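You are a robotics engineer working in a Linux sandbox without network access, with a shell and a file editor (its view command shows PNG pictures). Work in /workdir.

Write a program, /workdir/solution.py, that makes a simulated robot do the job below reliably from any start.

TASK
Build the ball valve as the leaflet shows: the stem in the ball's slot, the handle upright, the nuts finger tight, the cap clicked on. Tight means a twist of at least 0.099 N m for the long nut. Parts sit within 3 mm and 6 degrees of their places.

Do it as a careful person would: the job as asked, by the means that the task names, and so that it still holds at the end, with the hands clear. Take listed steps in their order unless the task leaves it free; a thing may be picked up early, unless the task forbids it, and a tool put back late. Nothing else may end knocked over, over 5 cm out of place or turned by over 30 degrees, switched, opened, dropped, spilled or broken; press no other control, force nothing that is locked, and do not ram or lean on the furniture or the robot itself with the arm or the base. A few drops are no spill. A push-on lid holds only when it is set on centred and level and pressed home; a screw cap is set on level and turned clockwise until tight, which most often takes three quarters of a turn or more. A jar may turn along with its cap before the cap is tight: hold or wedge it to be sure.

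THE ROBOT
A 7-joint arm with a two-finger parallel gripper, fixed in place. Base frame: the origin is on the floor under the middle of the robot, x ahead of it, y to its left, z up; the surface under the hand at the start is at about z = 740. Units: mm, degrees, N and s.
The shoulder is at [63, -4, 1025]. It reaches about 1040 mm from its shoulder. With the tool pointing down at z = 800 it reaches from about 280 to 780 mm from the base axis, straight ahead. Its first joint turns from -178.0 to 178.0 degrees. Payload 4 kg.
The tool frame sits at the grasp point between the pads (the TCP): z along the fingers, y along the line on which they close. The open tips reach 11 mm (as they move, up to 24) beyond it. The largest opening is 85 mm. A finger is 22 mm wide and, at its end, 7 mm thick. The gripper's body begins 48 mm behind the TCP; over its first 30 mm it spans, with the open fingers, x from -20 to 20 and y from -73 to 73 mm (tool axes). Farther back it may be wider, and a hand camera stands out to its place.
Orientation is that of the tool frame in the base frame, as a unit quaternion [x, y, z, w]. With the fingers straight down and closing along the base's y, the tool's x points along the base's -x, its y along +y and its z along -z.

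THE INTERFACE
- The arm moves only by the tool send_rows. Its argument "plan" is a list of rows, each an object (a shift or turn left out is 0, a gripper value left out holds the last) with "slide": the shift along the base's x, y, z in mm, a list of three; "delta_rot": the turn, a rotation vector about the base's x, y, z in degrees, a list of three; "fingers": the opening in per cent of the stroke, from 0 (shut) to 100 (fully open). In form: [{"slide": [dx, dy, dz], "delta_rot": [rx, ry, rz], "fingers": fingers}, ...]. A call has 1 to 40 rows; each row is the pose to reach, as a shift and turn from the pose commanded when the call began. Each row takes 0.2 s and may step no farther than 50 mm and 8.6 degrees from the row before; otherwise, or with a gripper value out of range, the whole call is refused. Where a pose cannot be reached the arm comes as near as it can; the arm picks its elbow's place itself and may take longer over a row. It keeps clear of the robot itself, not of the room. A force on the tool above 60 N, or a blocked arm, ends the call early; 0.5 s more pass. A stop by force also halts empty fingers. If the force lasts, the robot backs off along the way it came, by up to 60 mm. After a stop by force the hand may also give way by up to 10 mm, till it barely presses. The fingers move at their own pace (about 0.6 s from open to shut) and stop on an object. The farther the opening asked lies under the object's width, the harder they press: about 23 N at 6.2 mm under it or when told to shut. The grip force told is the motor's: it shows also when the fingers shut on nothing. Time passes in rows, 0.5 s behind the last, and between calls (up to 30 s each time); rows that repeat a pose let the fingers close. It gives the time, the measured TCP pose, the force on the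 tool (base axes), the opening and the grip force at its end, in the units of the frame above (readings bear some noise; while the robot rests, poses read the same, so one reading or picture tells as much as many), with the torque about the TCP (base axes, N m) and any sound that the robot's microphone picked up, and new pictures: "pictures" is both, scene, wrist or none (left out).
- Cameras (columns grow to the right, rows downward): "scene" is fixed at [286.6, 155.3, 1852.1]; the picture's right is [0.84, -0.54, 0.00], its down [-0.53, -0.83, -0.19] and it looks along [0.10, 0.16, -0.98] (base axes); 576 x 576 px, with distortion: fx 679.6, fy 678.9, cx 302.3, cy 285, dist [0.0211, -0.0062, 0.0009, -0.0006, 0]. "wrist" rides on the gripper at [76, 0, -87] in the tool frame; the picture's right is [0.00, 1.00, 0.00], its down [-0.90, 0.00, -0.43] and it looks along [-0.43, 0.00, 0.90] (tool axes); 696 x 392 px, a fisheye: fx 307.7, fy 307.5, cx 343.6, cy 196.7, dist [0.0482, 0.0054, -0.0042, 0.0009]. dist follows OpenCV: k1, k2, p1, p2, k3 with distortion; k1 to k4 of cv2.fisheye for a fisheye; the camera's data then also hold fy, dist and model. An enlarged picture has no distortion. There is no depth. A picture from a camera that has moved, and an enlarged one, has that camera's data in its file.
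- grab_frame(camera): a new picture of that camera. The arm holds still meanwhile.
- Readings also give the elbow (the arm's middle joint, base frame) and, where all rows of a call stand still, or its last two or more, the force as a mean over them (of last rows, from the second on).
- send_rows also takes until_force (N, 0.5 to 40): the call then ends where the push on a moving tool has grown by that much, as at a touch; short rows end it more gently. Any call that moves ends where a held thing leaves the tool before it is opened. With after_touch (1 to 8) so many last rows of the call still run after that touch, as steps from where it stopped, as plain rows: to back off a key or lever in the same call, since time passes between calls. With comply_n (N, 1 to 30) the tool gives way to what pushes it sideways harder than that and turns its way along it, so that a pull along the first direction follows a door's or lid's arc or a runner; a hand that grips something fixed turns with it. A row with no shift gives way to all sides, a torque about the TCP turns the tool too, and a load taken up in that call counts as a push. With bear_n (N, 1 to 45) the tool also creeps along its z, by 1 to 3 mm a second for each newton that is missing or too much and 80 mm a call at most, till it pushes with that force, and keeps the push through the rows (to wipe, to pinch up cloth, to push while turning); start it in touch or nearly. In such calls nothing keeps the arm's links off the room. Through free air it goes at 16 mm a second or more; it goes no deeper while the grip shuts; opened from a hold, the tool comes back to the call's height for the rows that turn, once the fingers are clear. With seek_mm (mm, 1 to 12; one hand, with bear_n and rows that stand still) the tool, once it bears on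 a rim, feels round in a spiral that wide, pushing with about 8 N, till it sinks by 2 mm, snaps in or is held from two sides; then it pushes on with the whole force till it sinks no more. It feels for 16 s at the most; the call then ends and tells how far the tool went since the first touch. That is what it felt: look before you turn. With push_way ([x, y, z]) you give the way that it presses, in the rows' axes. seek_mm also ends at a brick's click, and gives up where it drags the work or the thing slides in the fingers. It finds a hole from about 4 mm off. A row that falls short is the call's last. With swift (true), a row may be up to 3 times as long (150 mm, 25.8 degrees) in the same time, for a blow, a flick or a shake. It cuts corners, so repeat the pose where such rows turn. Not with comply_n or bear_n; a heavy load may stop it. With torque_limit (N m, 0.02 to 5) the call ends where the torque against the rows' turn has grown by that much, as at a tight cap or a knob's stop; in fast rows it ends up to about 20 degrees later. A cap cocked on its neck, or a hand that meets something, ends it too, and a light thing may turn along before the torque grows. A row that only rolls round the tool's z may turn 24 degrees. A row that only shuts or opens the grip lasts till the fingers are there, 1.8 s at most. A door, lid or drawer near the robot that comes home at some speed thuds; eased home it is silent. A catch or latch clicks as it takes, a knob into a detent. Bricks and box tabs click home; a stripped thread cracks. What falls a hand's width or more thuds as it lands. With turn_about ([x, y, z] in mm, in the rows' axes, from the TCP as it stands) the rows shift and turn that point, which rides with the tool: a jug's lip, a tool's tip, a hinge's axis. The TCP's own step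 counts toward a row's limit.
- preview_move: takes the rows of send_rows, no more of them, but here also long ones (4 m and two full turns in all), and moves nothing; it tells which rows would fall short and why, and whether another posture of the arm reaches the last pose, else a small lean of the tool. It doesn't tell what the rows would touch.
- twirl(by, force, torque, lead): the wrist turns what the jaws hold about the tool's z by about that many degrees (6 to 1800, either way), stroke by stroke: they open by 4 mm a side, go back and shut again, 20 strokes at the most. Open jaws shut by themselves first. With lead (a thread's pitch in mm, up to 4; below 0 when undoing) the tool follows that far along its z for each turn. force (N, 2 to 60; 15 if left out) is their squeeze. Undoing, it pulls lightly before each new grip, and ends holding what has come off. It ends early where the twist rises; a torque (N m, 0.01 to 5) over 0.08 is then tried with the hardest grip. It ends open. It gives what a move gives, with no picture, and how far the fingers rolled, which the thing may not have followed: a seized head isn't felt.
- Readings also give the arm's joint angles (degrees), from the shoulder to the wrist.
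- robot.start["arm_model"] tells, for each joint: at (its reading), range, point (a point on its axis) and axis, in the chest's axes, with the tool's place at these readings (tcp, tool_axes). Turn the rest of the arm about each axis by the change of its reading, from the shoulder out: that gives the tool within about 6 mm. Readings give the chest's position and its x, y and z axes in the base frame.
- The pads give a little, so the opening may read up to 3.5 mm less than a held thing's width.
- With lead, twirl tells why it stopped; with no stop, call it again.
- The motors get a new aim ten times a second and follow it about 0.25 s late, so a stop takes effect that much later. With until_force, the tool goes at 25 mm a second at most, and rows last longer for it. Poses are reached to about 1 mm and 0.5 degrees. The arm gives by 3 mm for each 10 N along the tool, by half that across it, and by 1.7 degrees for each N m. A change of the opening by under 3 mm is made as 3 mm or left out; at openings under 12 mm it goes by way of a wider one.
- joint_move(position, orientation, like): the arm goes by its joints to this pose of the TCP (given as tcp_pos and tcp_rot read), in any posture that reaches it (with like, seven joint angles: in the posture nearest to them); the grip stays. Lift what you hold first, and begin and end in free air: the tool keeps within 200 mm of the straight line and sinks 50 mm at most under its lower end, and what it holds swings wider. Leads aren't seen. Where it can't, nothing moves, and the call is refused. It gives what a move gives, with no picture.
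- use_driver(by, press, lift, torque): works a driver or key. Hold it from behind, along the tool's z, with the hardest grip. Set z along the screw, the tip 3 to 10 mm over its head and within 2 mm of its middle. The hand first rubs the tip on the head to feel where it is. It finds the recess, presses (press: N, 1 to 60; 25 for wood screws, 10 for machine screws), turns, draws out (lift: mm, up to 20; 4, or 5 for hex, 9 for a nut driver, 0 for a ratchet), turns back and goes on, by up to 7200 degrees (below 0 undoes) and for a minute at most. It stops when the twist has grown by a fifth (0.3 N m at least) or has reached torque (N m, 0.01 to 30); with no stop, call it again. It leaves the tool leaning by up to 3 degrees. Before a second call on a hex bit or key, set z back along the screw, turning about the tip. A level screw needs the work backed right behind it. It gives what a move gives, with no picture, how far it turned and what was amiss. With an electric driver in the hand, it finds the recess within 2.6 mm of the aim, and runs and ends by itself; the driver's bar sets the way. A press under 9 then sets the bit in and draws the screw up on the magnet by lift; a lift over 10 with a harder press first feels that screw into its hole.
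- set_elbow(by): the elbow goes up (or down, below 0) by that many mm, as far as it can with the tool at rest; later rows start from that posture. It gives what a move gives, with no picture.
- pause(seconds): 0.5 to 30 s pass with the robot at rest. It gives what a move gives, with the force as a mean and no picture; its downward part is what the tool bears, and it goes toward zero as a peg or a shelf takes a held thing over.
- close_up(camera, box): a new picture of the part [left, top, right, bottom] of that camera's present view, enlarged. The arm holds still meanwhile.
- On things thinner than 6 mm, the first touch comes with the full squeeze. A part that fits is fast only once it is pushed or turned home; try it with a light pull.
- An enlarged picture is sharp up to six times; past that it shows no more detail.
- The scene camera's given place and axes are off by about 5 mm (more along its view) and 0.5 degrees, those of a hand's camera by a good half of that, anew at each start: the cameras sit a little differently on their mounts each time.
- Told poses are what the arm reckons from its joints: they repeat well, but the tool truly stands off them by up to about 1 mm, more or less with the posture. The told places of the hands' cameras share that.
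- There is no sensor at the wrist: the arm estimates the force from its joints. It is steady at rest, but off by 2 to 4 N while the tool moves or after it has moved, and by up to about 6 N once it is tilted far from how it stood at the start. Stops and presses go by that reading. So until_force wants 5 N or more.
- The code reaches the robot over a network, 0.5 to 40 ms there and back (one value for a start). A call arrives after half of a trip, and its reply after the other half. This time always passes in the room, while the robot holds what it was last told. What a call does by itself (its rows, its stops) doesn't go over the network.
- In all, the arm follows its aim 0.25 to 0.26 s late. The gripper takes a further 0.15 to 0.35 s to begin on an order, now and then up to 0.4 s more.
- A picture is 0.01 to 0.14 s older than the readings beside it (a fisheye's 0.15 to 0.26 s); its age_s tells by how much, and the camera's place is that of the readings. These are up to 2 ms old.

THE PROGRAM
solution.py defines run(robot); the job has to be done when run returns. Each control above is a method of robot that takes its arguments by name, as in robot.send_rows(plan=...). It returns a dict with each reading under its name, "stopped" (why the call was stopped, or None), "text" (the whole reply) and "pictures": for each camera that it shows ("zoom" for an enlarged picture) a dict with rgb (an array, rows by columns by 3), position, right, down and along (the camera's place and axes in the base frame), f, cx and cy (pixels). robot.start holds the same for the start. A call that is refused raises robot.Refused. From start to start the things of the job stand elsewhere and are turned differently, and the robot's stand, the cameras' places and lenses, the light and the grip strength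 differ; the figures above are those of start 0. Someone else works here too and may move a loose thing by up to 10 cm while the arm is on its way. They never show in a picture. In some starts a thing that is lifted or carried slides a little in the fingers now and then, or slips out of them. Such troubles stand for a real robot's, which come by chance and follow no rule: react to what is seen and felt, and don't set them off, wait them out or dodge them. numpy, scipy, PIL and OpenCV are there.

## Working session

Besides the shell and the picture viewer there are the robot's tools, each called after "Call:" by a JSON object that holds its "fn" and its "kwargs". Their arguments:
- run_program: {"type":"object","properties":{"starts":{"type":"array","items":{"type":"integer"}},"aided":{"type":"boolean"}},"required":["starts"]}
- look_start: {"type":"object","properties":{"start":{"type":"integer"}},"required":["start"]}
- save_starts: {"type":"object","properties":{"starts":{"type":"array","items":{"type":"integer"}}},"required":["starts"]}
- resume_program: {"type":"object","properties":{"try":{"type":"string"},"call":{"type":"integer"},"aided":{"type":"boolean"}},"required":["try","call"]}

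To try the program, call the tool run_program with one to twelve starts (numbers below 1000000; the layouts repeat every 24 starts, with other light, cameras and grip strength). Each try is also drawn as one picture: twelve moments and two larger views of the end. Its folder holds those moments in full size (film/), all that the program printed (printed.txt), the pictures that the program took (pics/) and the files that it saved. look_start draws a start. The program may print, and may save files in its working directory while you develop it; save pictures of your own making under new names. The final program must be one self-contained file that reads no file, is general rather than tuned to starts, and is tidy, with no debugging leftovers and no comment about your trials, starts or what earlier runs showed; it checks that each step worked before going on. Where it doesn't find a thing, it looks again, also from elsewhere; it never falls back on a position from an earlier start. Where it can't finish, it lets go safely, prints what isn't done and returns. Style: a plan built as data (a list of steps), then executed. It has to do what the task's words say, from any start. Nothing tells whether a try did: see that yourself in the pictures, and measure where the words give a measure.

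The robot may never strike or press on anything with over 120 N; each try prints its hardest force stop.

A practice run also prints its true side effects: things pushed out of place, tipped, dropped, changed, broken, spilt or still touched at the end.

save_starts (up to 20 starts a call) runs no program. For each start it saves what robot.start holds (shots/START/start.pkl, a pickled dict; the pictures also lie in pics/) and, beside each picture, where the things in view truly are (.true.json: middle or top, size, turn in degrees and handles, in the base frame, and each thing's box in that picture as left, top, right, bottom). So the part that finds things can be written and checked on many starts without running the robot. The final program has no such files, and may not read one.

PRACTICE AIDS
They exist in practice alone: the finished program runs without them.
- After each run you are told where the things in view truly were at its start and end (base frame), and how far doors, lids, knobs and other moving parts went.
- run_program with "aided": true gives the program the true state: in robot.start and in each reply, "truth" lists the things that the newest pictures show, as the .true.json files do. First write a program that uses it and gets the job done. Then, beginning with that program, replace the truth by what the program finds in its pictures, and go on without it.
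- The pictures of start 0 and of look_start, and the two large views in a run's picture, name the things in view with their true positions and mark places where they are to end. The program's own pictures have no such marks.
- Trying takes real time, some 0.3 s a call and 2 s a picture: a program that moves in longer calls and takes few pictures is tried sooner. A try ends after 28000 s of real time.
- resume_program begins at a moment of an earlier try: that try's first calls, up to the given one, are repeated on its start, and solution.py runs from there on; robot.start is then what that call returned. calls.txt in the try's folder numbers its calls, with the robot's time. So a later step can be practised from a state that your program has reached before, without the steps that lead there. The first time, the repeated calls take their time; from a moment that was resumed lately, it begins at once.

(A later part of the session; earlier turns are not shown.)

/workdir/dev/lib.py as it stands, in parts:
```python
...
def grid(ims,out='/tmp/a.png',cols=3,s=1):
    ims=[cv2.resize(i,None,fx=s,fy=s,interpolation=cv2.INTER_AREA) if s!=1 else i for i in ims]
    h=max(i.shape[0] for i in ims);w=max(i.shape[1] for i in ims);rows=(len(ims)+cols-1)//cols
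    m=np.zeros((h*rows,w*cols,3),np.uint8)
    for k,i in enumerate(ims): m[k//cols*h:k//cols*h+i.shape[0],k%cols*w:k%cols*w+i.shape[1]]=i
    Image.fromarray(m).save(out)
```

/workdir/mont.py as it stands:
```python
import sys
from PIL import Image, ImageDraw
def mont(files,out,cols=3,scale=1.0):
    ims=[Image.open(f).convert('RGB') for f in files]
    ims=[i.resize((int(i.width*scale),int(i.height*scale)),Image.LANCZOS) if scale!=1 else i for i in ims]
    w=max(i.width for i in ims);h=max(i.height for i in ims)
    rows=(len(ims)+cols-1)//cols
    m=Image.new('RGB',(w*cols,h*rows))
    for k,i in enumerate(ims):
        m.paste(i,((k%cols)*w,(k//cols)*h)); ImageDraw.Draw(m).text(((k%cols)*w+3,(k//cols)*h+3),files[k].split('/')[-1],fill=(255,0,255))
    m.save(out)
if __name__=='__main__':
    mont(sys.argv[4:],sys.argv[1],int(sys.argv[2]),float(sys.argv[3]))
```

View /workdir/start0/pics/000_scene.png

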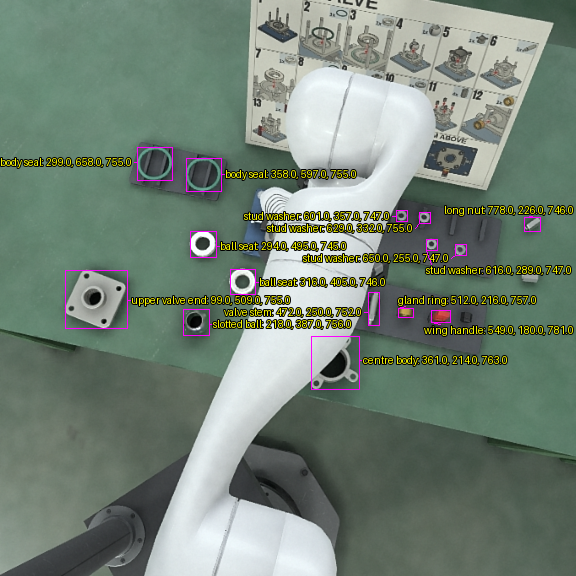

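View /workdir/start0/pics/000_wrist.png

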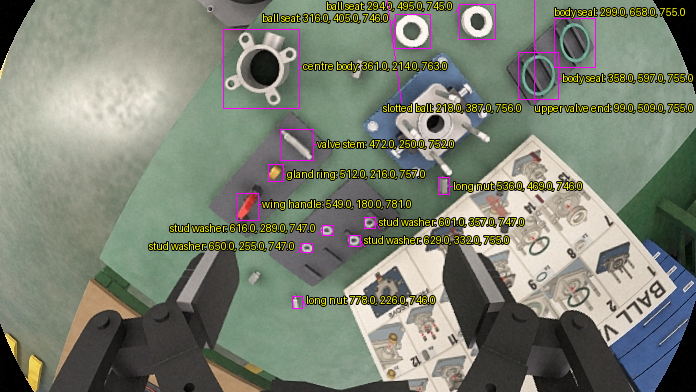

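```bash
cd /workdir/dev; cat lib.py ba.py; echo ------; cat t3.py; echo ------; cat t4.py; echo -----; cat e3.py; echo ----; cat e4.py
```

```text
import glob,pickle,os
_src=''.join(open(f).read() for f in sorted(glob.glob('/workdir/dev/src/*.py')))
exec(compile(_src,'/tmp/_all.py','exec'));open('/tmp/_all.py','w').write(_src)
np.set_printoptions(precision=2,suppress=True,linewidth=200)
from PIL import Image
def draw(view,items,screens=(),up=1):
    im=np.clip(view.rgb,0,255).astype(np.uint8).copy()
    if up!=1: im=cv2.resize(im,None,fx=up,fy=up,interpolation=cv2.INTER_CUBIC)
    for m,T in items:
        P,uv,n,w=view.trace(m,T,screens)
        for (u,v),ww in zip((uv+.5)*up-.5,w): cv2.circle(im,(int(u*16),int(v*16)),14,(255,0,0) if ww>.55 else (255,0,255),-1,cv2.LINE_AA,4)
    return im
def grid(ims,out='/tmp/a.png',cols=3,s=1):
    ims=[cv2.resize(i,None,fx=s,fy=s,interpolation=cv2.INTER_AREA) if s!=1 else i for i in ims]
    h=max(i.shape[0] for i in ims);w=max(i.shape[1] for i in ims);rows=(len(ims)+cols-1)//cols
    m=np.zeros((h*rows,w*cols,3),np.uint8)
    for k,i in enumerate(ims): m[k//cols*h:k//cols*h+i.shape[0],k%cols*w:k%cols*w+i.shape[1]]=i
    Image.fromarray(m).save(out)
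from lib import *
def T6(x): return shift(*x[:3])@turn(*x[3:])
def allpts(solids,sp):
    parts=[s.edges(sp) for s in solids]
    return np.concatenate([p[0] for p in parts])
def adjust(build,par,Ts,pics,mount=np.zeros(6),free_mount=False,reaches=(2,1.2,.8,.5,.35,.35),sp=1.513,tspread=(3,3,3,.3,.3,3),vs=(.3,.3,.3,.04,.04,.04),psig=1.5,screens=None):
    """Ts: list of object poses; pics: list of (picture,index of pose)"""
    names=list(par);p0=np.array([par[n] for n in names],float);npar=len(names);nv=len(pics);nt=len(Ts)
    x=np.zeros(npar+6+6*nt+6*nv)
    sig=np.concatenate([[psig]*npar,[3,3,3,.4,.4,.4] if free_mount else [1e-4]*6,*[tspread]*nt,*[vs]*nv])
    sig=np.maximum(sig,1e-4)
    views=[View(p) for p,_ in pics]
    def un(x):
        P=dict(zip(names,p0+x[:npar]));m=mount+x[npar:npar+6];o=npar+6
        TT=[placed(turn(*x[o+6*i+3:o+6*i+6])@T,T[:3,3]+x[o+6*i:o+6*i+3]) for i,T in enumerate(Ts)];o+=6*nt
        return P,m,TT,[v.told@T6(m)@T6(x[o+6*i:o+6*i+6]) for i,v in enumerate(views)]
    class A:
        def __init__(s,d): s.__dict__.update(d)
    for reach in reaches:
      for it in range(2):
        P,m,TT,C=un(x);sol=build(A(P));M=Model(sol,sp);full=allpts(sol,sp)
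        keep=np.flatnonzero(~M.contains(full,-.25)&M.contains(full,.25))
        dP=[]
        for n in names:
            Q=dict(P);Q[n]+=1e-5;f2=allpts(build(A(Q)),sp)
            dP.append((f2-full)[keep]/1e-5 if len(f2)==len(full) else np.zeros((len(keep),3)))
        H=np.diag(sig**-2.);g=-x/sig**2;ag=[]
        for i,(v,(_,ti)) in enumerate(zip(views,pics)):
            v.pose=C[i];T=TT[ti]
            k,w=M.visible(T,v.eye,screens[i] if screens else ());pts=M.points[k];uv=v.project(apply(T,pts));al=v.project(apply(T,pts+.1*M.tangents[k]))-uv
            s=v.shows(uv);k,w,pts,uv,al=k[s],w[s],pts[s],uv[s],al[s];nr=unit(al)[:,::-1]*[1,-1];sc=v.scale(T[:3,3])
            gap,d=v.nearest_edge(uv,nr,max(reach*sc,2));gap/=sc
            J=np.zeros((len(k),len(x)))
            for j in range(npar): J[:,j]=((v.project(apply(T,pts+.01*dP[j][k]))-uv)*nr).sum(1)*100/sc
            for j in [*range(npar,npar+6),*range(npar+6+6*ti,npar+12+6*ti),*range(npar+6+6*nt+6*i,npar+12+6*nt+6*i)]:
                y=x.copy();y[j]+=.01;_,_,T2,C2=un(y)
                J[:,j]=((v.project(apply(T2[ti],pts),C2[i])-uv)*nr).sum(1)*100/sc
            ww=w*d/(1+(gap/(.5*reach))**2)*3
            H+=J.T@(J*ww[:,None]);g+=J.T@(ww*gap);ag.append((w*d*np.exp(-(gap/.4)**2)).sum()/w.sum())
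        x=x+np.linalg.solve(H,g)
    P,m,TT,C=un(x);sd=np.sqrt(np.diag(np.linalg.inv(H)))
    print(' '.join(f'{n}={P[n]:.2f}({sd[j]:.2f})' for j,n in enumerate(names)))
    if free_mount: print('mount',m,sd[npar:npar+6])
    for T in TT: print('pose',T[:3,3],rotvec(T))
    print('agree',np.array(ag))
    for v,c in zip(views,C): v.pose=c
    return Model(build(A(P)),sp),P,m,TT,views,x[npar+6+6*nt:].reshape(-1,6)
------
from lib import *
D=pickle.load(open('geo13.pkl','rb'))
def gripper(w):
    t,h=fingertip(w),w/2
    finger=[(11,h,h+7.5,t-38,t),(8,h,h+12,t-38,t-14),(14,h+1,h+30,t-56,t-35),(20,0,h+14,-98,t-39),(14,0,h*0.45+56,-102,t-62)]
    return Model([*[box(-x,x,*sorted((s*a,s*b)),z0,z1) for x,a,b,z0,z1 in finger[:3] for s in(-1,1)],*[box(-x,x,-b,b,z0,z1) for x,a,b,z0,z1 in finger[3:]],
      slab(ROUND,-300,-97,40),box(-62,-36,-16,16,-120,-76),box(36,82,-46,46,-162,-138),slab(outline(4,13,13),-26,0,at=shift(76,0,-87)@turn(y=-25.5))],3)
ims=[]
for z in D['grip']:
    v=View(z);M=gripper(z['op']);T=z['tool']
    if not ims: T2,a=fit(Model([slab(ROUND,-140,-100,37.5),box(-11,11,42.6,48,-26,11),box(-11,11,-48,-42.6,-26,11)]),T,[v],[5,5,5,.01,.01,.01],(6,4,2));off=T2[:3,3]-T[:3,3];print(off)
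    ims.append(draw(v,[(M,shift(*off)@T)]))
grid([ims[0],ims[1],ims[3]],cols=3)
------
from ba import *
import sys
D4=pickle.load(open('geo4.pkl','rb'));m4=pickle.load(open('m4.pkl','rb'))
D13=pickle.load(open('geo13.pkl','rb'));m13=pickle.load(open('m13.pkl','rb'))
ST=[(x*29,y*29) for x in(-1,1) for y in(-1,1)]
OUT=turn(x=90)
ims=[]
def go(name,build,par,T,D,key,m,show,ts=(2,2,.01,.05,.05,5),sp=.813,psig=.7,reaches=(2,1.3,.8,.5,.35,.25,.25)):
    print('==',name)
    # first place the rough model, then refine
    class A:
        def __init__(s,d): s.__dict__.update(d)
    M=Model(build(A(par)),sp);vs=[View(z,T6(m)) for z in D[key]]
    M,P,_,TT,views,dv=adjust(build,par,[T],[(z,0) for z in D[key]],m,reaches=(3,2,1.3,.8),tspread=ts,psig=.001,sp=sp,vs=(.4,.4,.4,.02,.02,.02)) if 0 else (None,)*6
    T,_=fit(Model(build(A(par)),sp),T,vs,ts,(3,2,1))
    M,P,_,TT,views,dv=adjust(build,par,[T],[(z,0) for z in D[key]],m,reaches=reaches,tspread=ts,psig=psig,sp=sp,vs=(.35,.35,.35,.02,.02,.02))
    for i in show: ims.append(draw(views[i],[(M,TT[0])]))
w=sys.argv[1:]
if 'seal' in w: go('seal',lambda p:[slab(ROUND,0,p.h,p.ro),slab(ROUND,0,p.h,p.ri,hole=True)],dict(h=3,ro=29,ri=25),shift(248,639,754),D4,'seal',m4,[2],ts=(2,2,.3,.05,.05,.01))
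if 'seat' in w:
    b=lambda p:[slab(ROUND,0,p.h,p.ro,.5),Solid(ROUND,[(0,p.ri),(p.z1,p.ri),(p.z1+.01,p.r1),(p.h,p.r2)],hole=True)]
    par=dict(h=11,ro=20.6,ri=12,z1=7,r1=13.5,r2=18)
    go('seat',b,par,shift(221,300,740),D4,'seatup',m4,[1]);go('seat',b,par,shift(193,568,751)@turn(x=180),D4,'seatdn',m4,[],ts=(2,2,.3,.05,.05,.01))
if 'ball' in w:
    def b(p):
        z=np.linspace(-1,1,13)*np.arcsin(p.h/p.r)
        return [Solid(ROUND,np.stack([p.r*np.sin(z),p.r*np.cos(z)],1)),slab(ROUND,-p.h,p.h,p.ri,hole=True),box(-p.w,p.w,-25,-p.d,-16,16,hole=True),
           ]
    go('ball',b,dict(r=20.6,h=15.8,ri=12,w=4,d=17),shift(390,83,756)@turn(z=170),D13,'ball',m13,[0,4],ts=(2,2,.3,.05,.05,5))
if 'body' in w:
    def b(p):
        return [slab(ROUND,0,p.h,p.ro),*[s for k in range(4) for s in (slab(ROUND,p.l0,p.l1,p.lr,.5,turn(z=45+90*k)@shift(41.01)),slab(outline(4,6,p.lr),p.l0,p.l1,0,.5,turn(z=45+90*k)@shift(35)))],
          slab(ROUND,20,p.bl,p.br,.7,shift(z=p.bz)@OUT),slab(ROUND,0,p.h,p.ri,1,hole=True),slab(ROUND,20,p.bl,p.hr,.8,shift(z=p.bz)@OUT,hole=True),*[slab(ROUND,p.l0,p.l1,p.lh,.5,shift(x,y),hole=True) for x,y in ST]]
    par=dict(h=46,ro=29.3,l0=38,l1=46,lr=8,bl=46,br=11,bz=23,ri=25,hr=6.3,lh=4.5)
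    go('body',b,par,shift(348,588,740)@turn(z=28)@shift(0,4.5),D4,'body',m4,[2]);go('body',b,par,shift(351,209,740)@turn(z=152)@shift(0,4.5),D13,'body',m13,[3])
if 'end' in w:
    b=lambda p:[slab(outline(16,p.f,p.f,12),p.f0,p.f1,0,.8),slab(ROUND,p.f1-2,p.h,p.ro,.8),slab(ROUND,0,p.f0+1,24.6),slab(ROUND,p.f1,p.h,p.ri,.6,hole=True),*[slab(ROUND,p.f0,p.f1,p.lh,.5,shift(x,y),hole=True) for x,y in ST]]
    go('end',b,dict(f=40,f0=6,f1=15,h=29.6,ro=18.3,ri=14,lh=4.5),shift(132,464,740)@turn(z=-89),D4,'end',m4,[2],reaches=(.8,.5,.35,.25,.25))
if 'stem' in w:
    b=lambda p:[Solid(outline(4,p.tw,p.th),[(0,-1.2),(1.5,0),(p.t1,0)]),Solid(ROUND,[(p.t1,p.r-.7),(p.t1+.7,p.r),(p.s1,p.r)]),Solid(outline(4,p.q),[(p.s1,0),(p.q1-1.3,0),(p.q1,-1)]),Solid(ROUND,[(p.q1,p.pr),(p.L-.8,p.pr),(p.L,p.pr-.8)])]
    par=dict(tw=3.3,th=4.5,t1=6,r=6,s1=39.5,q=4.3,q1=48,pr=2.7,L=56)
    go('stem',b,par,shift(366,285,752)@turn(z=-45)@OUT@shift(z=-28),D4,'stem',m4,[1,4],ts=(2,2,.5,.3,.3,5),sp=.513,reaches=(1.3,.8,.5,.35,.25,.25));go('stem',b,par,shift(400,-123,752)@turn(z=-93)@OUT@shift(z=-28),D13,'stem',m13,[],ts=(2,2,.5,3,3,5),sp=.513,reaches=(1.3,.8,.5,.35,.25,.25))
if 'ring' in w: go('ring',lambda p:[slab(ROUND,-p.h,p.h,p.ro,.5),slab(ROUND,-p.h,p.h,p.ri,.8,hole=True)],dict(h=5,ro=11,ri=6.4),shift(406,252,757)@turn(z=-45)@OUT,D4,'ring',m4,[2],ts=(2,2,.5,.3,.3,5),sp=.513,reaches=(1.3,.8,.5,.35,.25,.25))
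if 'handle' in w:
    b=lambda p:[slab(outline(8,p.w,p.l,1.5),-p.t,p.t,0,.8),Solid(outline(4,p.q),[(-p.t,p.b),(-p.t+p.b,0),(p.t-p.b,0),(p.t,p.b)],hole=True)]
    go('handle',b,dict(w=9,l=34.5,t=4,q=4.7,b=1.2),shift(415,-211,780.5)@turn(z=-90)@OUT,D13,'handle',m13,[1],ts=(2,2,.2,2,2,5),sp=.613,reaches=(1.3,.8,.5,.35,.25,.25))
if 'cap' in w:
    b=lambda p:[Solid(outline(6,p.a),[(0,-.6),(.6,0),(p.g-.7,0),(p.g,-.7),(p.g+.7,0),(p.L-.8,0),(p.L,-.8)],turn(z=30)),Solid(ROUND,[(0,p.r+.8),(.8,p.r),(9,p.r)],hole=True)]
    go('cap',b,dict(a=8,g=10,L=15,r=3),shift(472,175,754)@turn(z=-39)@OUT@shift(z=-7.5),D4,'cap',m4,[0,4],ts=(2,2,.5,.3,.3,5),sp=.513,reaches=(1.3,.8,.5,.35,.25,.25))
if 'wash' in w: go('wash',lambda p:[slab(ROUND,-p.h,p.h,p.ro,.3),slab(ROUND,-p.h,p.h,p.ri,.5,hole=True)],dict(h=1,ro=8.5,ri=4.4),shift(559,332,755),D4,'wash',m4,[2],ts=(2,2,.5,.3,.3,.01),sp=.513,reaches=(1.3,.8,.5,.35,.25,.25))
if 'nut' in w: go('nut',lambda p:[slab(outline(6,p.a),-p.h,p.h,0,.7,turn(z=30)),slab(ROUND,-p.h,p.h,p.ri,.9,hole=True)],dict(h=12,a=6.5,ri=4.2),shift(542,289,752.5)@turn(z=160)@OUT,D4,'nut',m4,[0,2],ts=(2,2,.5,.3,.3,5),sp=.513,reaches=(1.3,.8,.5,.35,.25,.25))
grid(ims,cols=4,s=.68)
-----

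import pickle
def run(robot):
    a=Arm(robot);D={};tr={}
    for t in robot.start['truth']: tr.setdefault(t['name'],[]).append(t)
    def travel(T):
        h=max(940,T[2,3]);P=a.pose
        A=placed(P,[*P[:2,3],max(h,P[2,3])]);B=placed(T,[*T[:2,3],h])
        s=a.follow(a.between(P,A)+a.between(A,B,swing=a.swing(T))+a.between(B,T)+[T])
        if s: print('stop',s)
    def shot(name,X,yaw,tilt,dist,half,off=(0,0,0)):
        X=np.array(X,float);T=a.viewing(X+off,dist,yaw,tilt);travel(T)
        e=a.pose[:3,3]-T[:3,3];a.settle(T);print(name,e.round(2),(a.pose[:3,3]-T[:3,3]).round(2),a.state['joint angles'][6])
        z=dict(a.look(X,half).data);z['tool']=a.pose;D.setdefault(name,[]).append(z)
    sc=View(robot.start['pictures']['scene'])
    P0=placed(a.pose,[370,-300,930])
    for yaw,op in ((14,85),(104,85),(104,40),(104,12)):
        T=hand(yaw,0,P0[:3,3]);travel(T);a.grip(op)
        u,v=sc.project(T[:3,3]+[0,0,70])
        z=dict(robot.close_up(camera='scene',box=[u-125,v-125,u+125,v+125])['pictures']['zoom']);z['tool']=a.pose;z['op']=a.opening;D.setdefault('grip',[]).append(z)
        z=dict(a.look(apply(a.pose,[0,0,5]),70).data);z['tool']=a.pose;z['op']=a.opening;D.setdefault('fing',[]).append(z)
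    a.grip(85)
    h=np.array(tr['wing handle'][0]['centre']);F=np.array([h[0]+100,h[1]+260.5,800])
    for yaw,tilt,d,off in ((0,0,220,0),(0,35,230,0),(0,-25,220,0),(0,-25,400,0),(90,-25,300,(60,0,0)),(90,-25,300,(-60,0,0)),(90,0,380,0),(90,35,300,0),(180,0,230,0),(180,-25,300,0),(270,0,330,0),(270,-25,220,0)): shot('fix',F,yaw,tilt,d,85,off)
    shot('spig',F-[0,0,20],0,20,195,28);shot('stud',F+[-29,29,40],0,45,150,18)
    for n,k,hf in (('body','centre body',55),('end','upper valve end',58),('ball','slotted ball',27),('seat','ball seat',27),('handle','wing handle',42),('stem','valve stem',34),('ring','gland ring',18),('seal','body seal',36)):
        t=tr[k][0];X=t['centre'];print(t)
        for yaw,tilt,d in ((0,-25,170),(0,30,200),(90,35,200),(180,5,190),(250,10,190)): shot(n,X,yaw,tilt,d+(40 if n in('seal','body','ball','handle') else 0),hf)
    pickle.dump(D,open('geo.pkl','wb'))
----

def run(robot):
    a=Arm(robot);np.set_printoptions(precision=2,suppress=True)
    T=hand(0,0,[330,330,800]);a.follow(a.between(a.pose,placed(T,[330,330,950]),swing=a.swing(T)));a.go(T,opening=25)
    c=np.zeros(3);p0=a.pose[:3,3].copy()
    def mv(d,n=1,hold=0,**k):
        nonlocal c
        rows=[{'slide':list(np.array(d,float)*(i+1)/n)} for i in range(n)];rows+=rows[-1:]*hold
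        a.state=robot.send_rows(plan=rows,**k);c=c+d
        print(d,n,hold,k,'err',a.pose[:3,3]-p0-c,rotvec(a.pose@inv(T)),'F',a.force,a.state['stopped'],a.state['t'])
    for d in ([0,0,0],[0,0,0],[.2,0,0],[.2,0,0],[.2,0,0],[.5,0,0],[0,.5,0],[0,0,.5],[1,0,0],[-1,0,0],[1,0,0],[-1,0,0],[0,0,0]): mv(d)
    mv([0,0,0],1,5);a.state=robot.pause(seconds=2);print(a.pose[:3,3]-p0-c)
    for i in range(4): mv([0,0,-5],5)
    mv([0,0,-25],25,until_force=5);print(a.state['text'][:600]);print(a.pose[:3,3],fingertip(a.opening))
    p0=a.pose[:3,3].copy();c=np.zeros(3)
    for d in ([0,0,0],[0,0,-1],[0,0,-1],[0,0,-1],[0,0,1],[0,0,1],[0,0,1],[0,0,1],[0,0,1],[0,0,1]): mv(d,1,2)
    mv([0,0,-10],5,until_force=8);print(a.pose[:3,3]);mv([0,0,30])
    print(robot.preview_move(plan=[{'slide':[500,500,0]}]))
    print(robot.preview_move(plan=[{'slide':[0,0,50]},{'slide':[0,0,50],'delta_rot':[0,0,-200]}]))
```

```bash
cd /workdir; python3 - <<'E'
import pickle,json
s=pickle.load(open('shots/0/start.pkl','rb'))
for k,v in s.items():
    if k=='pictures':
        for c,p in v.items(): print(c,{a:(b if a!='rgb' else b.shape) for a,b in p.items()})
    else: print(k,':',str(v)[:1500])
print(open('shots/0/pics/000_wrist.true.json').read()[:1500])
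E
ls runs/007_start13 runs/007_start13/film; cut -c1-600 runs/007_start13/printed.txt | sed -n 1,70p
```

```text
stopped : None
text : t: 0.0
tcp_pos: [429.6, 312.6, 1079.8]
tcp_rot: [0.001, 1.0, 0.001, 0.001]
wrist_force: [0.0, 0.0, 0.0]
torque: [0.0, 0.0, 0.0]
opening: 85.3
grip_force: 0.1
joint angles: [37.0, 24.0, -5.1, 69.8, 2.1, 86.2, 138.2]
elbow: [199.0, 98.1, 1410.0]
chest position: [-0.1, 0.1, 1024.8]
chest axes: [[1.0, 0.0, 0.0], [0.0, 1.0, 0.0], [0.0, 0.0, 1.0]]
t : 0.0
tcp_pos : [429.6, 312.6, 1079.8]
tcp_rot : [0.001, 1.0, 0.001, 0.001]
wrist_force : [0.0, 0.0, 0.0]
torque : [0.0, 0.0, 0.0]
opening : 85.3
grip_force : 0.1
joint angles : [37.0, 24.0, -5.1, 69.8, 2.1, 86.2, 138.2]
elbow : [199.0, 98.1, 1410.0]
chest position : [-0.1, 0.1, 1024.8]
chest axes : [[1.0, 0.0, 0.0], [0.0, 1.0, 0.0], [0.0, 0.0, 1.0]]
scene {'position': array([ 286.6,  155.3, 1852.1]), 'right': array([ 0.8445, -0.5355,  0.    ]), 'down': array([-0.5255, -0.8287, -0.193 ]), 'along': array([ 0.1033,  0.163 , -0.9812]), 'f': 679.6, 'cx': 302.3, 'cy': 285.0, 'fy': 678.9, 'dist': array([ 0.0211, -0.0062,  0.0009, -0.0006,  0.    ]), 'model': 'radial', 'age_s': 0.03, 'rgb': (576, 576, 3)}
wrist {'position': array([ 353. ,  312.9, 1166.6]), 'right': array([0.001 , 1.    , 0.0027]), 'down': array([ 0.902 , -0.0021,  0.4318]), 'along': array([ 0.4318,  0.002 , -0.902 ]), 'f': 307.7, 'cx': 343.6, 'cy': 196.7, 'fy': 307.5, 'dist': array([ 0.0482,  0.0054, -0.0042,  0.0009]), 'model': 'fisheye', 'age_s': 0.224, 'rgb': (392, 696, 3)}
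arm_model : {'at': [36.97, 23.96, -5.07, 69.83, 2.07, 86.16, 138.21], 'range': [[-175.0, 175.0], [-126.0, 126.0], [-175.0, 175.0], [2.0, 145.0], [-175.0, 175.0], [-117.0, 117.0], [-175.0, 175.0]], 'point': [[60.0, 0.0, -128.4], [63.2, -4.3, 0.0], [135.3, 42.0, 192.2], [199.4, 98.1, 384.7], [350.4, 241.4, 371.5], [429.1, 311.9, 364.6], [429.3, 312.2, 197.2]], 'axis': [[0.0, 0.0, 1.0], [-0.6014, 0.799, 0.0], [-0.3245, -0.2443, -0.9138], [-0.6635, 0.7473, 0.0359], [-0.7447, -0.6643, 0.0646], [-0.6657, 0.7462, -0.0001], [-0.0018, -0.0014, 1.0]], 'slides': [False, False, False, False, False, False, False], 'tcp': [429.6, 312.4, 55.1], 'tool_axes': [[-1.0, 0.001, -0.0018], [0.001, 1.0, 0.0014], [0.0018, 0.0014, -1.0]]}
{"time_s": 0.0, "things": [{"name": "body seal", "centre": [358.0, 597.0, 755.0], "size": [58.0, 58.0, 3.0], "yaw": -47.0, "tilt": 0, "foot_top_z": [754.0, 757.0], "box": [518, 52, 558, 99]}, {"name": "body seal", "centre": [299.0, 658.0, 755.0], "size": [58.0, 58.0, 3.0], "yaw": -47.0, "tilt": 0, "foot_top_z": [754.0, 757.0], "box": [554, 18, 595, 67]}, {"name": "ball seat", "centre": [316.0, 405.0, 746.0], "size": [41.0, 41.0, 11.0], "yaw": 109.0, "tilt": 0, "foot_top_z": [740.0, 751.0], "box": [395, 14, 430, 48]}, {"name": "ball seat", "centre": [294.0, 495.0, 745.0], "size": [41.0, 41.0, 11.0], "yaw": -65.0, "tilt": 180, "foot_top_z": [740.0, 751.0], "box": [459, 4, 495, 39]}, {"name": "slotted ball", "centre": [218.0, 387.0, 756.0], "size": [41.0, 41.0, 32.0], "yaw": -95.0, "tilt": 0, "foot_top_z": [740.0, 772.0], "box": [383, -62, 420, -27]}, {"name": "centre body", "centre": [361.0, 214.0, 763.0], "size": [74.0, 83.0, 46.0], "yaw": -112.0, "tilt": 0, "foot_top_z": [740.0, 786.0], "box": [223, 29, 299, 108]}, {"name": "upper valve end", "centre": [99.0, 509.0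, 755.0], "size": [80.0, 80.0, 29.0], "yaw": -144.0, "tilt": 0, "foot_top_z": [740.0, 769.0], "box": [441, -149, 536, -64]}, {"name": "stud washer", "centre": [601.0, 357.0, 747.0], "size": [17.0, 17.0, 2.0], "yaw": -44.0, "tilt": 0, "foot_top_z": [746.0, 748.0], "box": [364, 217, 375, 228]}, {"name": "stud washer", "centre": [629.0, 332.0, 755.0], "size": [17.0, 17.0, 2.0], "yaw": -45.0, "tilt": 0, "foot_top_z": [7
runs/007_start13:
calls.txt
film
film.png
pics
printed.txt
solution.py

runs/007_start13/film:
00_0s.png
01_10s.png
02_15s.png
03_15s.png
04_21s.png
05_26s.png
06_32s.png
07_38s.png
08_43s.png
09_43s.png
10_49s.png
11_50s.png
[0, 0, 0] 1 0 {} err [0.1 0.1 0.2] [-0.34 -0.11 -0.46] F [ 1.2 -3.1 -1.1] None 13.4
[0, 0, 0] 1 0 {} err [0.1 0.1 0.2] [-0.34 -0.11 -0.46] F [ 1.2 -3.1 -1.1] None 14.1
[0.2, 0, 0] 1 0 {} err [-0.1  0.1  0.2] [-0.34 -0.11 -0.46] F [ 1.3 -3.2 -1.1] None 14.8
[0.2, 0, 0] 1 0 {} err [-0.3  0.1  0.2] [-0.34 -0.11 -0.46] F [ 1.2 -3.2 -1.2] None 15.5
[0.2, 0, 0] 1 0 {} err [-0.5  0.1  0.2] [-0.34 -0.11 -0.46] F [ 1.2 -3.2 -1.1] None 16.2
[0.5, 0, 0] 1 0 {} err [0.1 0.  0.2] [-0.34 -0.11 -0.46] F [ 1.  -2.9 -1.4] None 17.0
[0, 0.5, 0] 1 0 {} err [-0.  -0.5  0.1] [-0.34 -0.11 -0.46] F [ 1.1 -3.1 -1.5] None 17.7
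[0, 0, 0.5] 1 0 {} err [-0.  -0.5 -0.3] [-0.34 -0.11 -0.46] F [ 1.1 -3.  -1.4] None 18.4
[1, 0, 0] 1 0 {} err [ 0.3 -0.7  0.5] [-0.34 -0.11 -0.46] F [ 1.  -2.7 -1.5] None 19.1
[-1, 0, 0] 1 0 {} err [-0.  -0.2  0.1] [-0.34 -0.11 -0.46] F [ 0.7 -2.2 -1.3] None 19.8
[1, 0, 0] 1 0 {} err [0.6 0.1 0.4] [-0.34 -0.11 -0.46] F [ 0.9 -2.4 -1.7] None 20.5
[-1, 0, 0] 1 0 {} err [-0.1  0.4  0.5] [-0.34 -0.11 -0.46] F [ 1.1 -2.1 -1.4] None 21.2
[0, 0, 0] 1 0 {} err [-0.   0.4  0.5] [-0.34 -0.11 -0.46] F [ 1.1 -2.  -1.4] None 22.0
[0, 0, 0] 1 5 {} err [-0.   0.4  0.5] [-0.34 -0.11 -0.46] F [ 1.1 -2.  -1.5] None 23.7
[-0.   0.4  0.5]
[0, 0, -5] 5 0 {} err [-0.1 -0.1  0.6] [-0.34 -0.11 -0.46] F [ 1.1 -1.2 -0.9] None 27.7
[0, 0, -5] 5 0 {} err [ 0.1 -0.4  0.2] [-0.34 -0.11 -0.34] F [-0.2 -0.4 -1. ] None 29.2
[0, 0, -5] 5 0 {} err [-0.4  0.   0. ] [-0.34 -0.11 -0.34] F [ 0.3 -0.5 -0.3] None 30.7
[0, 0, -5] 5 0 {} err [0.3 0.3 0.2] [-0.34 -0.11 -0.34] F [-0.8 -0.5  0.3] None 32.2
[0, 0, -25] 25 0 {'until_force': 5} err [-0.3  0.2  8.5] [-0.34 -0.11 -0.34] F [-1.   0.   0.4] stopped in row 20: the force on the tool changed by as much as was asked; the commanded pose now lies on the row's line, as far along as the tool got 36.8
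t: 36.8
tcp_pos: [330.9, 330.5, 764.0]
tcp_rot: [0.003, 1.0, -0.003, 0.001]
wrist_force: [-1.0, 0.0, 0.4]
torque: [-0.08, -0.14, -0.04]
opening: 24.7
grip_force: 0.0
joint angles: [21.9, 50.3, -44.8, 108.7, 51.7, 44.1, 82.9]
elbow: [359.9, 112.9, 1297.1]
joints allow a turn about the tool's z of: [360.0, -110.0]
chest position: [0.1, -0.2, 1024.8]
chest axes: [[1.0, 0.0, 0.0], [0.0, 1.0, 0.0], [0.0, 0.0, 1.0]]
stopped in row 20: the force on the tool changed by as much as was asked; the commanded pose now lies on the row's line, as far along as the tool got
[330.9 330.5 764. ] 24.102429895758377
[0, 0, 0] 1 2 {} err [0.1 0.2 0. ] [-0.34 -0.11 -0.34] F [-1.   0.1  0.4] None 37.9
[0, 0, -1] 1 2 {} err [0.2 0.1 1. ] [-0.34 -0.11 -0.34] F [-1.1 -0.3  2.9] None 39.0
[0, 0, -1] 1 2 {} err [0.2 0.2 1.9] [-0.23 -0.11 -0.34] F [-1.5 -0.8  5.1] None 40.1
[0, 0, -1] 1 2 {} err [0.2 0.4 2.9] [-0.23 -0.11 -0.34] F [-1.6 -0.9  7.3] None 41.2
[0, 0, 1] 1 2 {} err [0.2 0.5 1.9] [-0.23 -0.11 -0.34] F [-1.3 -0.7  5.2] None 42.3
[0, 0, 1] 1 2 {} err [0.1 0.1 0.9] [-0.23 -0.11 -0.34] F [-0.9  0.1  3.4] None 43.5
[0, 0, 1] 1 2 {} err [0.1 0.  0. ] [-0.34 -0.11 -0.34] F [-0.9  0.4  1.1] None 44.6
[0, 0, 1] 1 2 {} err [0.2 0.1 0.1] [-0.34 -0.11 -0.34] F [-1.   0.6  0.2] None 45.7
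[0, 0, 1] 1 2 {} err [0.3 0.  0.1] [-0.34 -0.11 -0.34] F [-1.6  0.6 -0.2] None 46.8
[0, 0, 1] 1 2 {} err [0.3 0.2 0.1] [-0.34 -0.11 -0.34] F [-1.4  0.4 -0.2] None 47.9
[0, 0, -10] 5 0 {'until_force': 8} err [0.1 0.2 7.1] [-0.34 -0.11 -0.46] F [-2.5 -0.4  0.4] stopped in row 5: the force on the tool changed by as much as was asked; the commanded pose now lies on the row's line, as far along as the tool got 49.4
[331.  330.7 764.1]
[0, 0, 30] 1 0 {} err [ 0.1 -0.3  7.5] [-0.34 -0.23 -0.34] F [ 0.6 -1.5 -0.3] None 50.1
{'stopped': None, 'text': 'would fall short: row 1 (row 1: joint 4 at its end (1 is at the shoulder); short by 402.0 mm and 0.0 degrees; no clear posture reaches the last pose from here)', 'would fall short': 'row 1 (row 1: joint 4 at its end (1 is at the shoulder); short by 402.0 mm and 0.0 degrees; no clear posture reaches the last pose from here)', 'truth': [{'name': 'body seal', 'centre': [580.0, 222.0, 755.0], 'size': [58.0, 58.0, 3.0], 'yaw': -94.0, 'tilt': 0, 'foot_top_z': [754.0, 757.0]}, {'name': 'body seal', 'centre': [575.0, 304.0, 755.0], 'size': [58.0, 58.0, 3.0], 'yaw': -90.0, 't
{'stopped': None, 'text': 'every row is in reach', 'every row is in reach': '', 'truth': [{'name': 'body seal', 'centre': [580.0, 222.0, 755.0], 'size': [58.0, 58.0, 3.0], 'yaw': -94.0, 'tilt': 0, 'foot_top_z': [754.0, 757.0]}, {'name': 'body seal', 'centre': [575.0, 304.0, 755.0], 'size': [58.0, 58.0, 3.0], 'yaw': -90.0, 'tilt': 0, 'foot_top_z': [754.0, 757.0]}, {'name': 'ball seat', 'centre': [349.0, -65.0, 746.0], 'size': [41.0, 41.0, 11.0], 'yaw': -109.0, 'tilt': 0, 'foot_top_z': [740.0, 751.0]}, {'name': 'ball seat', 'centre': [443.0, 277.0, 745.0], 'size': [41.0, 41.0, 11.0], 'yaw': -85.
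```

```bash
cd /workdir; ls -R runs/003_start4 | head -60; ls pics; ls runs/004_start4/pics | head; cat runs/007_start13/calls.txt | head -20
```

```text
runs/003_start4:
calls.txt
film
film.png
pics
printed.txt
solution.py

runs/003_start4/film:
00_0s.png
01_0s.png
02_0s.png
03_0s.png
04_0s.png
05_0s.png
06_0s.png
07_0s.png
08_0s.png
09_0s.png
10_0s.png
11_0s.png

runs/003_start4/pics:
000_scene.json
000_scene.png
000_wrist.json
000_wrist.png
001_zoom.json
001_zoom.png
002_zoom.json
002_zoom.png
003_zoom.json
003_zoom.png
004_zoom.json
004_zoom.png
005_zoom.json
005_zoom.png
006_zoom.json
006_zoom.png
007_zoom.json
007_zoom.png
008_zoom.json
008_zoom.png
000_scene.json
000_scene.png
000_wrist.json
000_wrist.png
001_scene.json
001_scene.png
001_wrist.json
001_wrist.png
002_zoom.json
002_zoom.png
1 4.7 s send_rows
2 9.6 s send_rows
3 10.9 s send_rows
4 12.7 s send_rows
5 13.4 s send_rows
6 14.1 s send_rows
7 14.8 s send_rows
8 15.5 s send_rows
9 16.2 s send_rows
10 17.0 s send_rows
11 17.7 s send_rows
12 18.4 s send_rows
13 19.1 s send_rows
14 19.8 s send_rows
15 20.5 s send_rows
16 21.2 s send_rows
17 22.0 s send_rows
18 23.7 s send_rows
19 26.2 s pause
20 27.7 s send_rows
```

```bash
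cd /workdir; python3 mont.py /tmp/a.png 3 0.66 runs/003_start4/pics/00[1-6]_zoom.png; python3 -c "
from PIL import Image
print(Image.open('/tmp/a.png').size)"
```

```text
(1140, 760)
```

View /tmp/a.png

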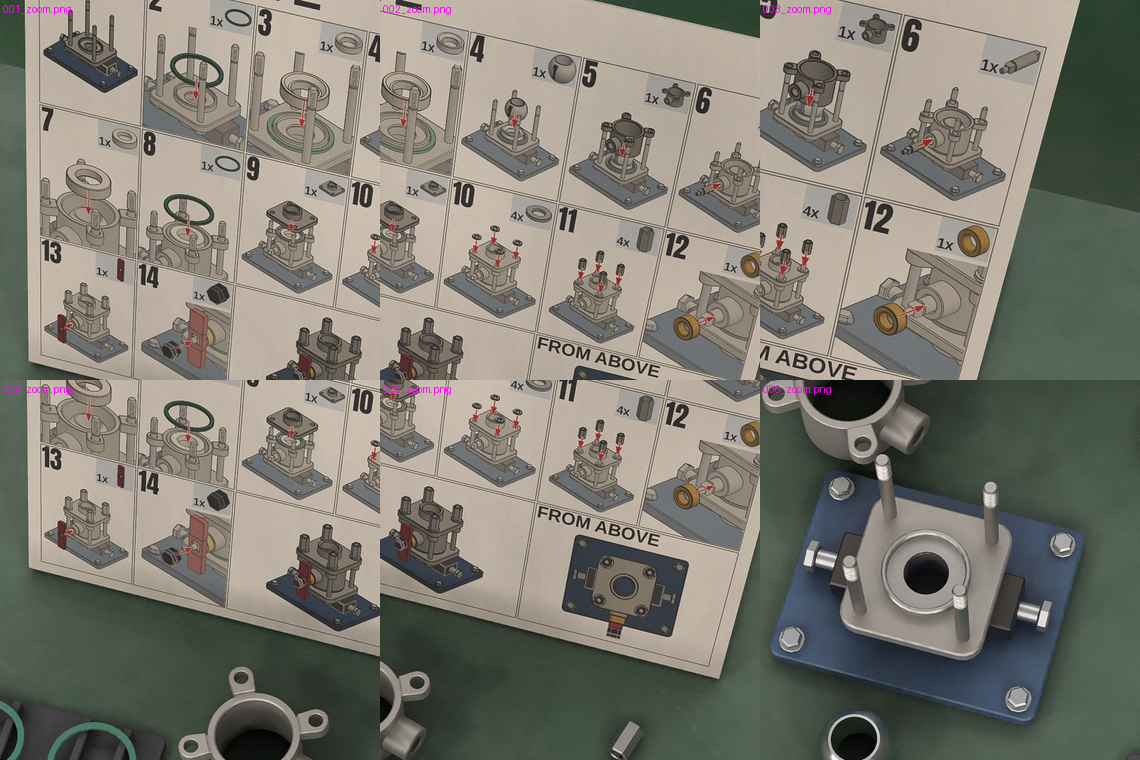

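```bash
cd /workdir/dev; python3 - <<'E'
from lib import *
D4=pickle.load(open('geo4.pkl','rb'));D13=pickle.load(open('geo13.pkl','rb'))
print({k:len(v) for k,v in D4.items()},{k:len(v) for k,v in D13.items()})
def g(z): return np.clip((z['rgb']/255.)**.7*290,0,255).astype(np.uint8)
grid([g(D4['stem'][1]),g(D4['stem'][4]),g(D13['stem'][1]),g(D13['stem'][2]),g(D4['ring'][2]),g(D13['handle'][1]),g(D13['handle'][2]),g(D4['cap'][4]),g(D13['seal'][1]),g(D13['seal'][0]),g(D4['wash'][2]),g(D4['nut'][2])],cols=4,s=.5)
E
```

```text
{'fix': 11, 'seatup': 3, 'ball': 3, 'end': 3, 'seatdn': 3, 'seal': 3, 'body': 3, 'wash': 3, 'nut': 3, 'stem': 5, 'ring': 5, 'handle': 5, 'cap': 5} {'grip': 4, 'fing': 4, 'fix': 12, 'spig': 1, 'stud': 1, 'body': 5, 'end': 5, 'ball': 5, 'seat': 5, 'handle': 5, 'stem': 5, 'ring': 5, 'seal': 5}
```

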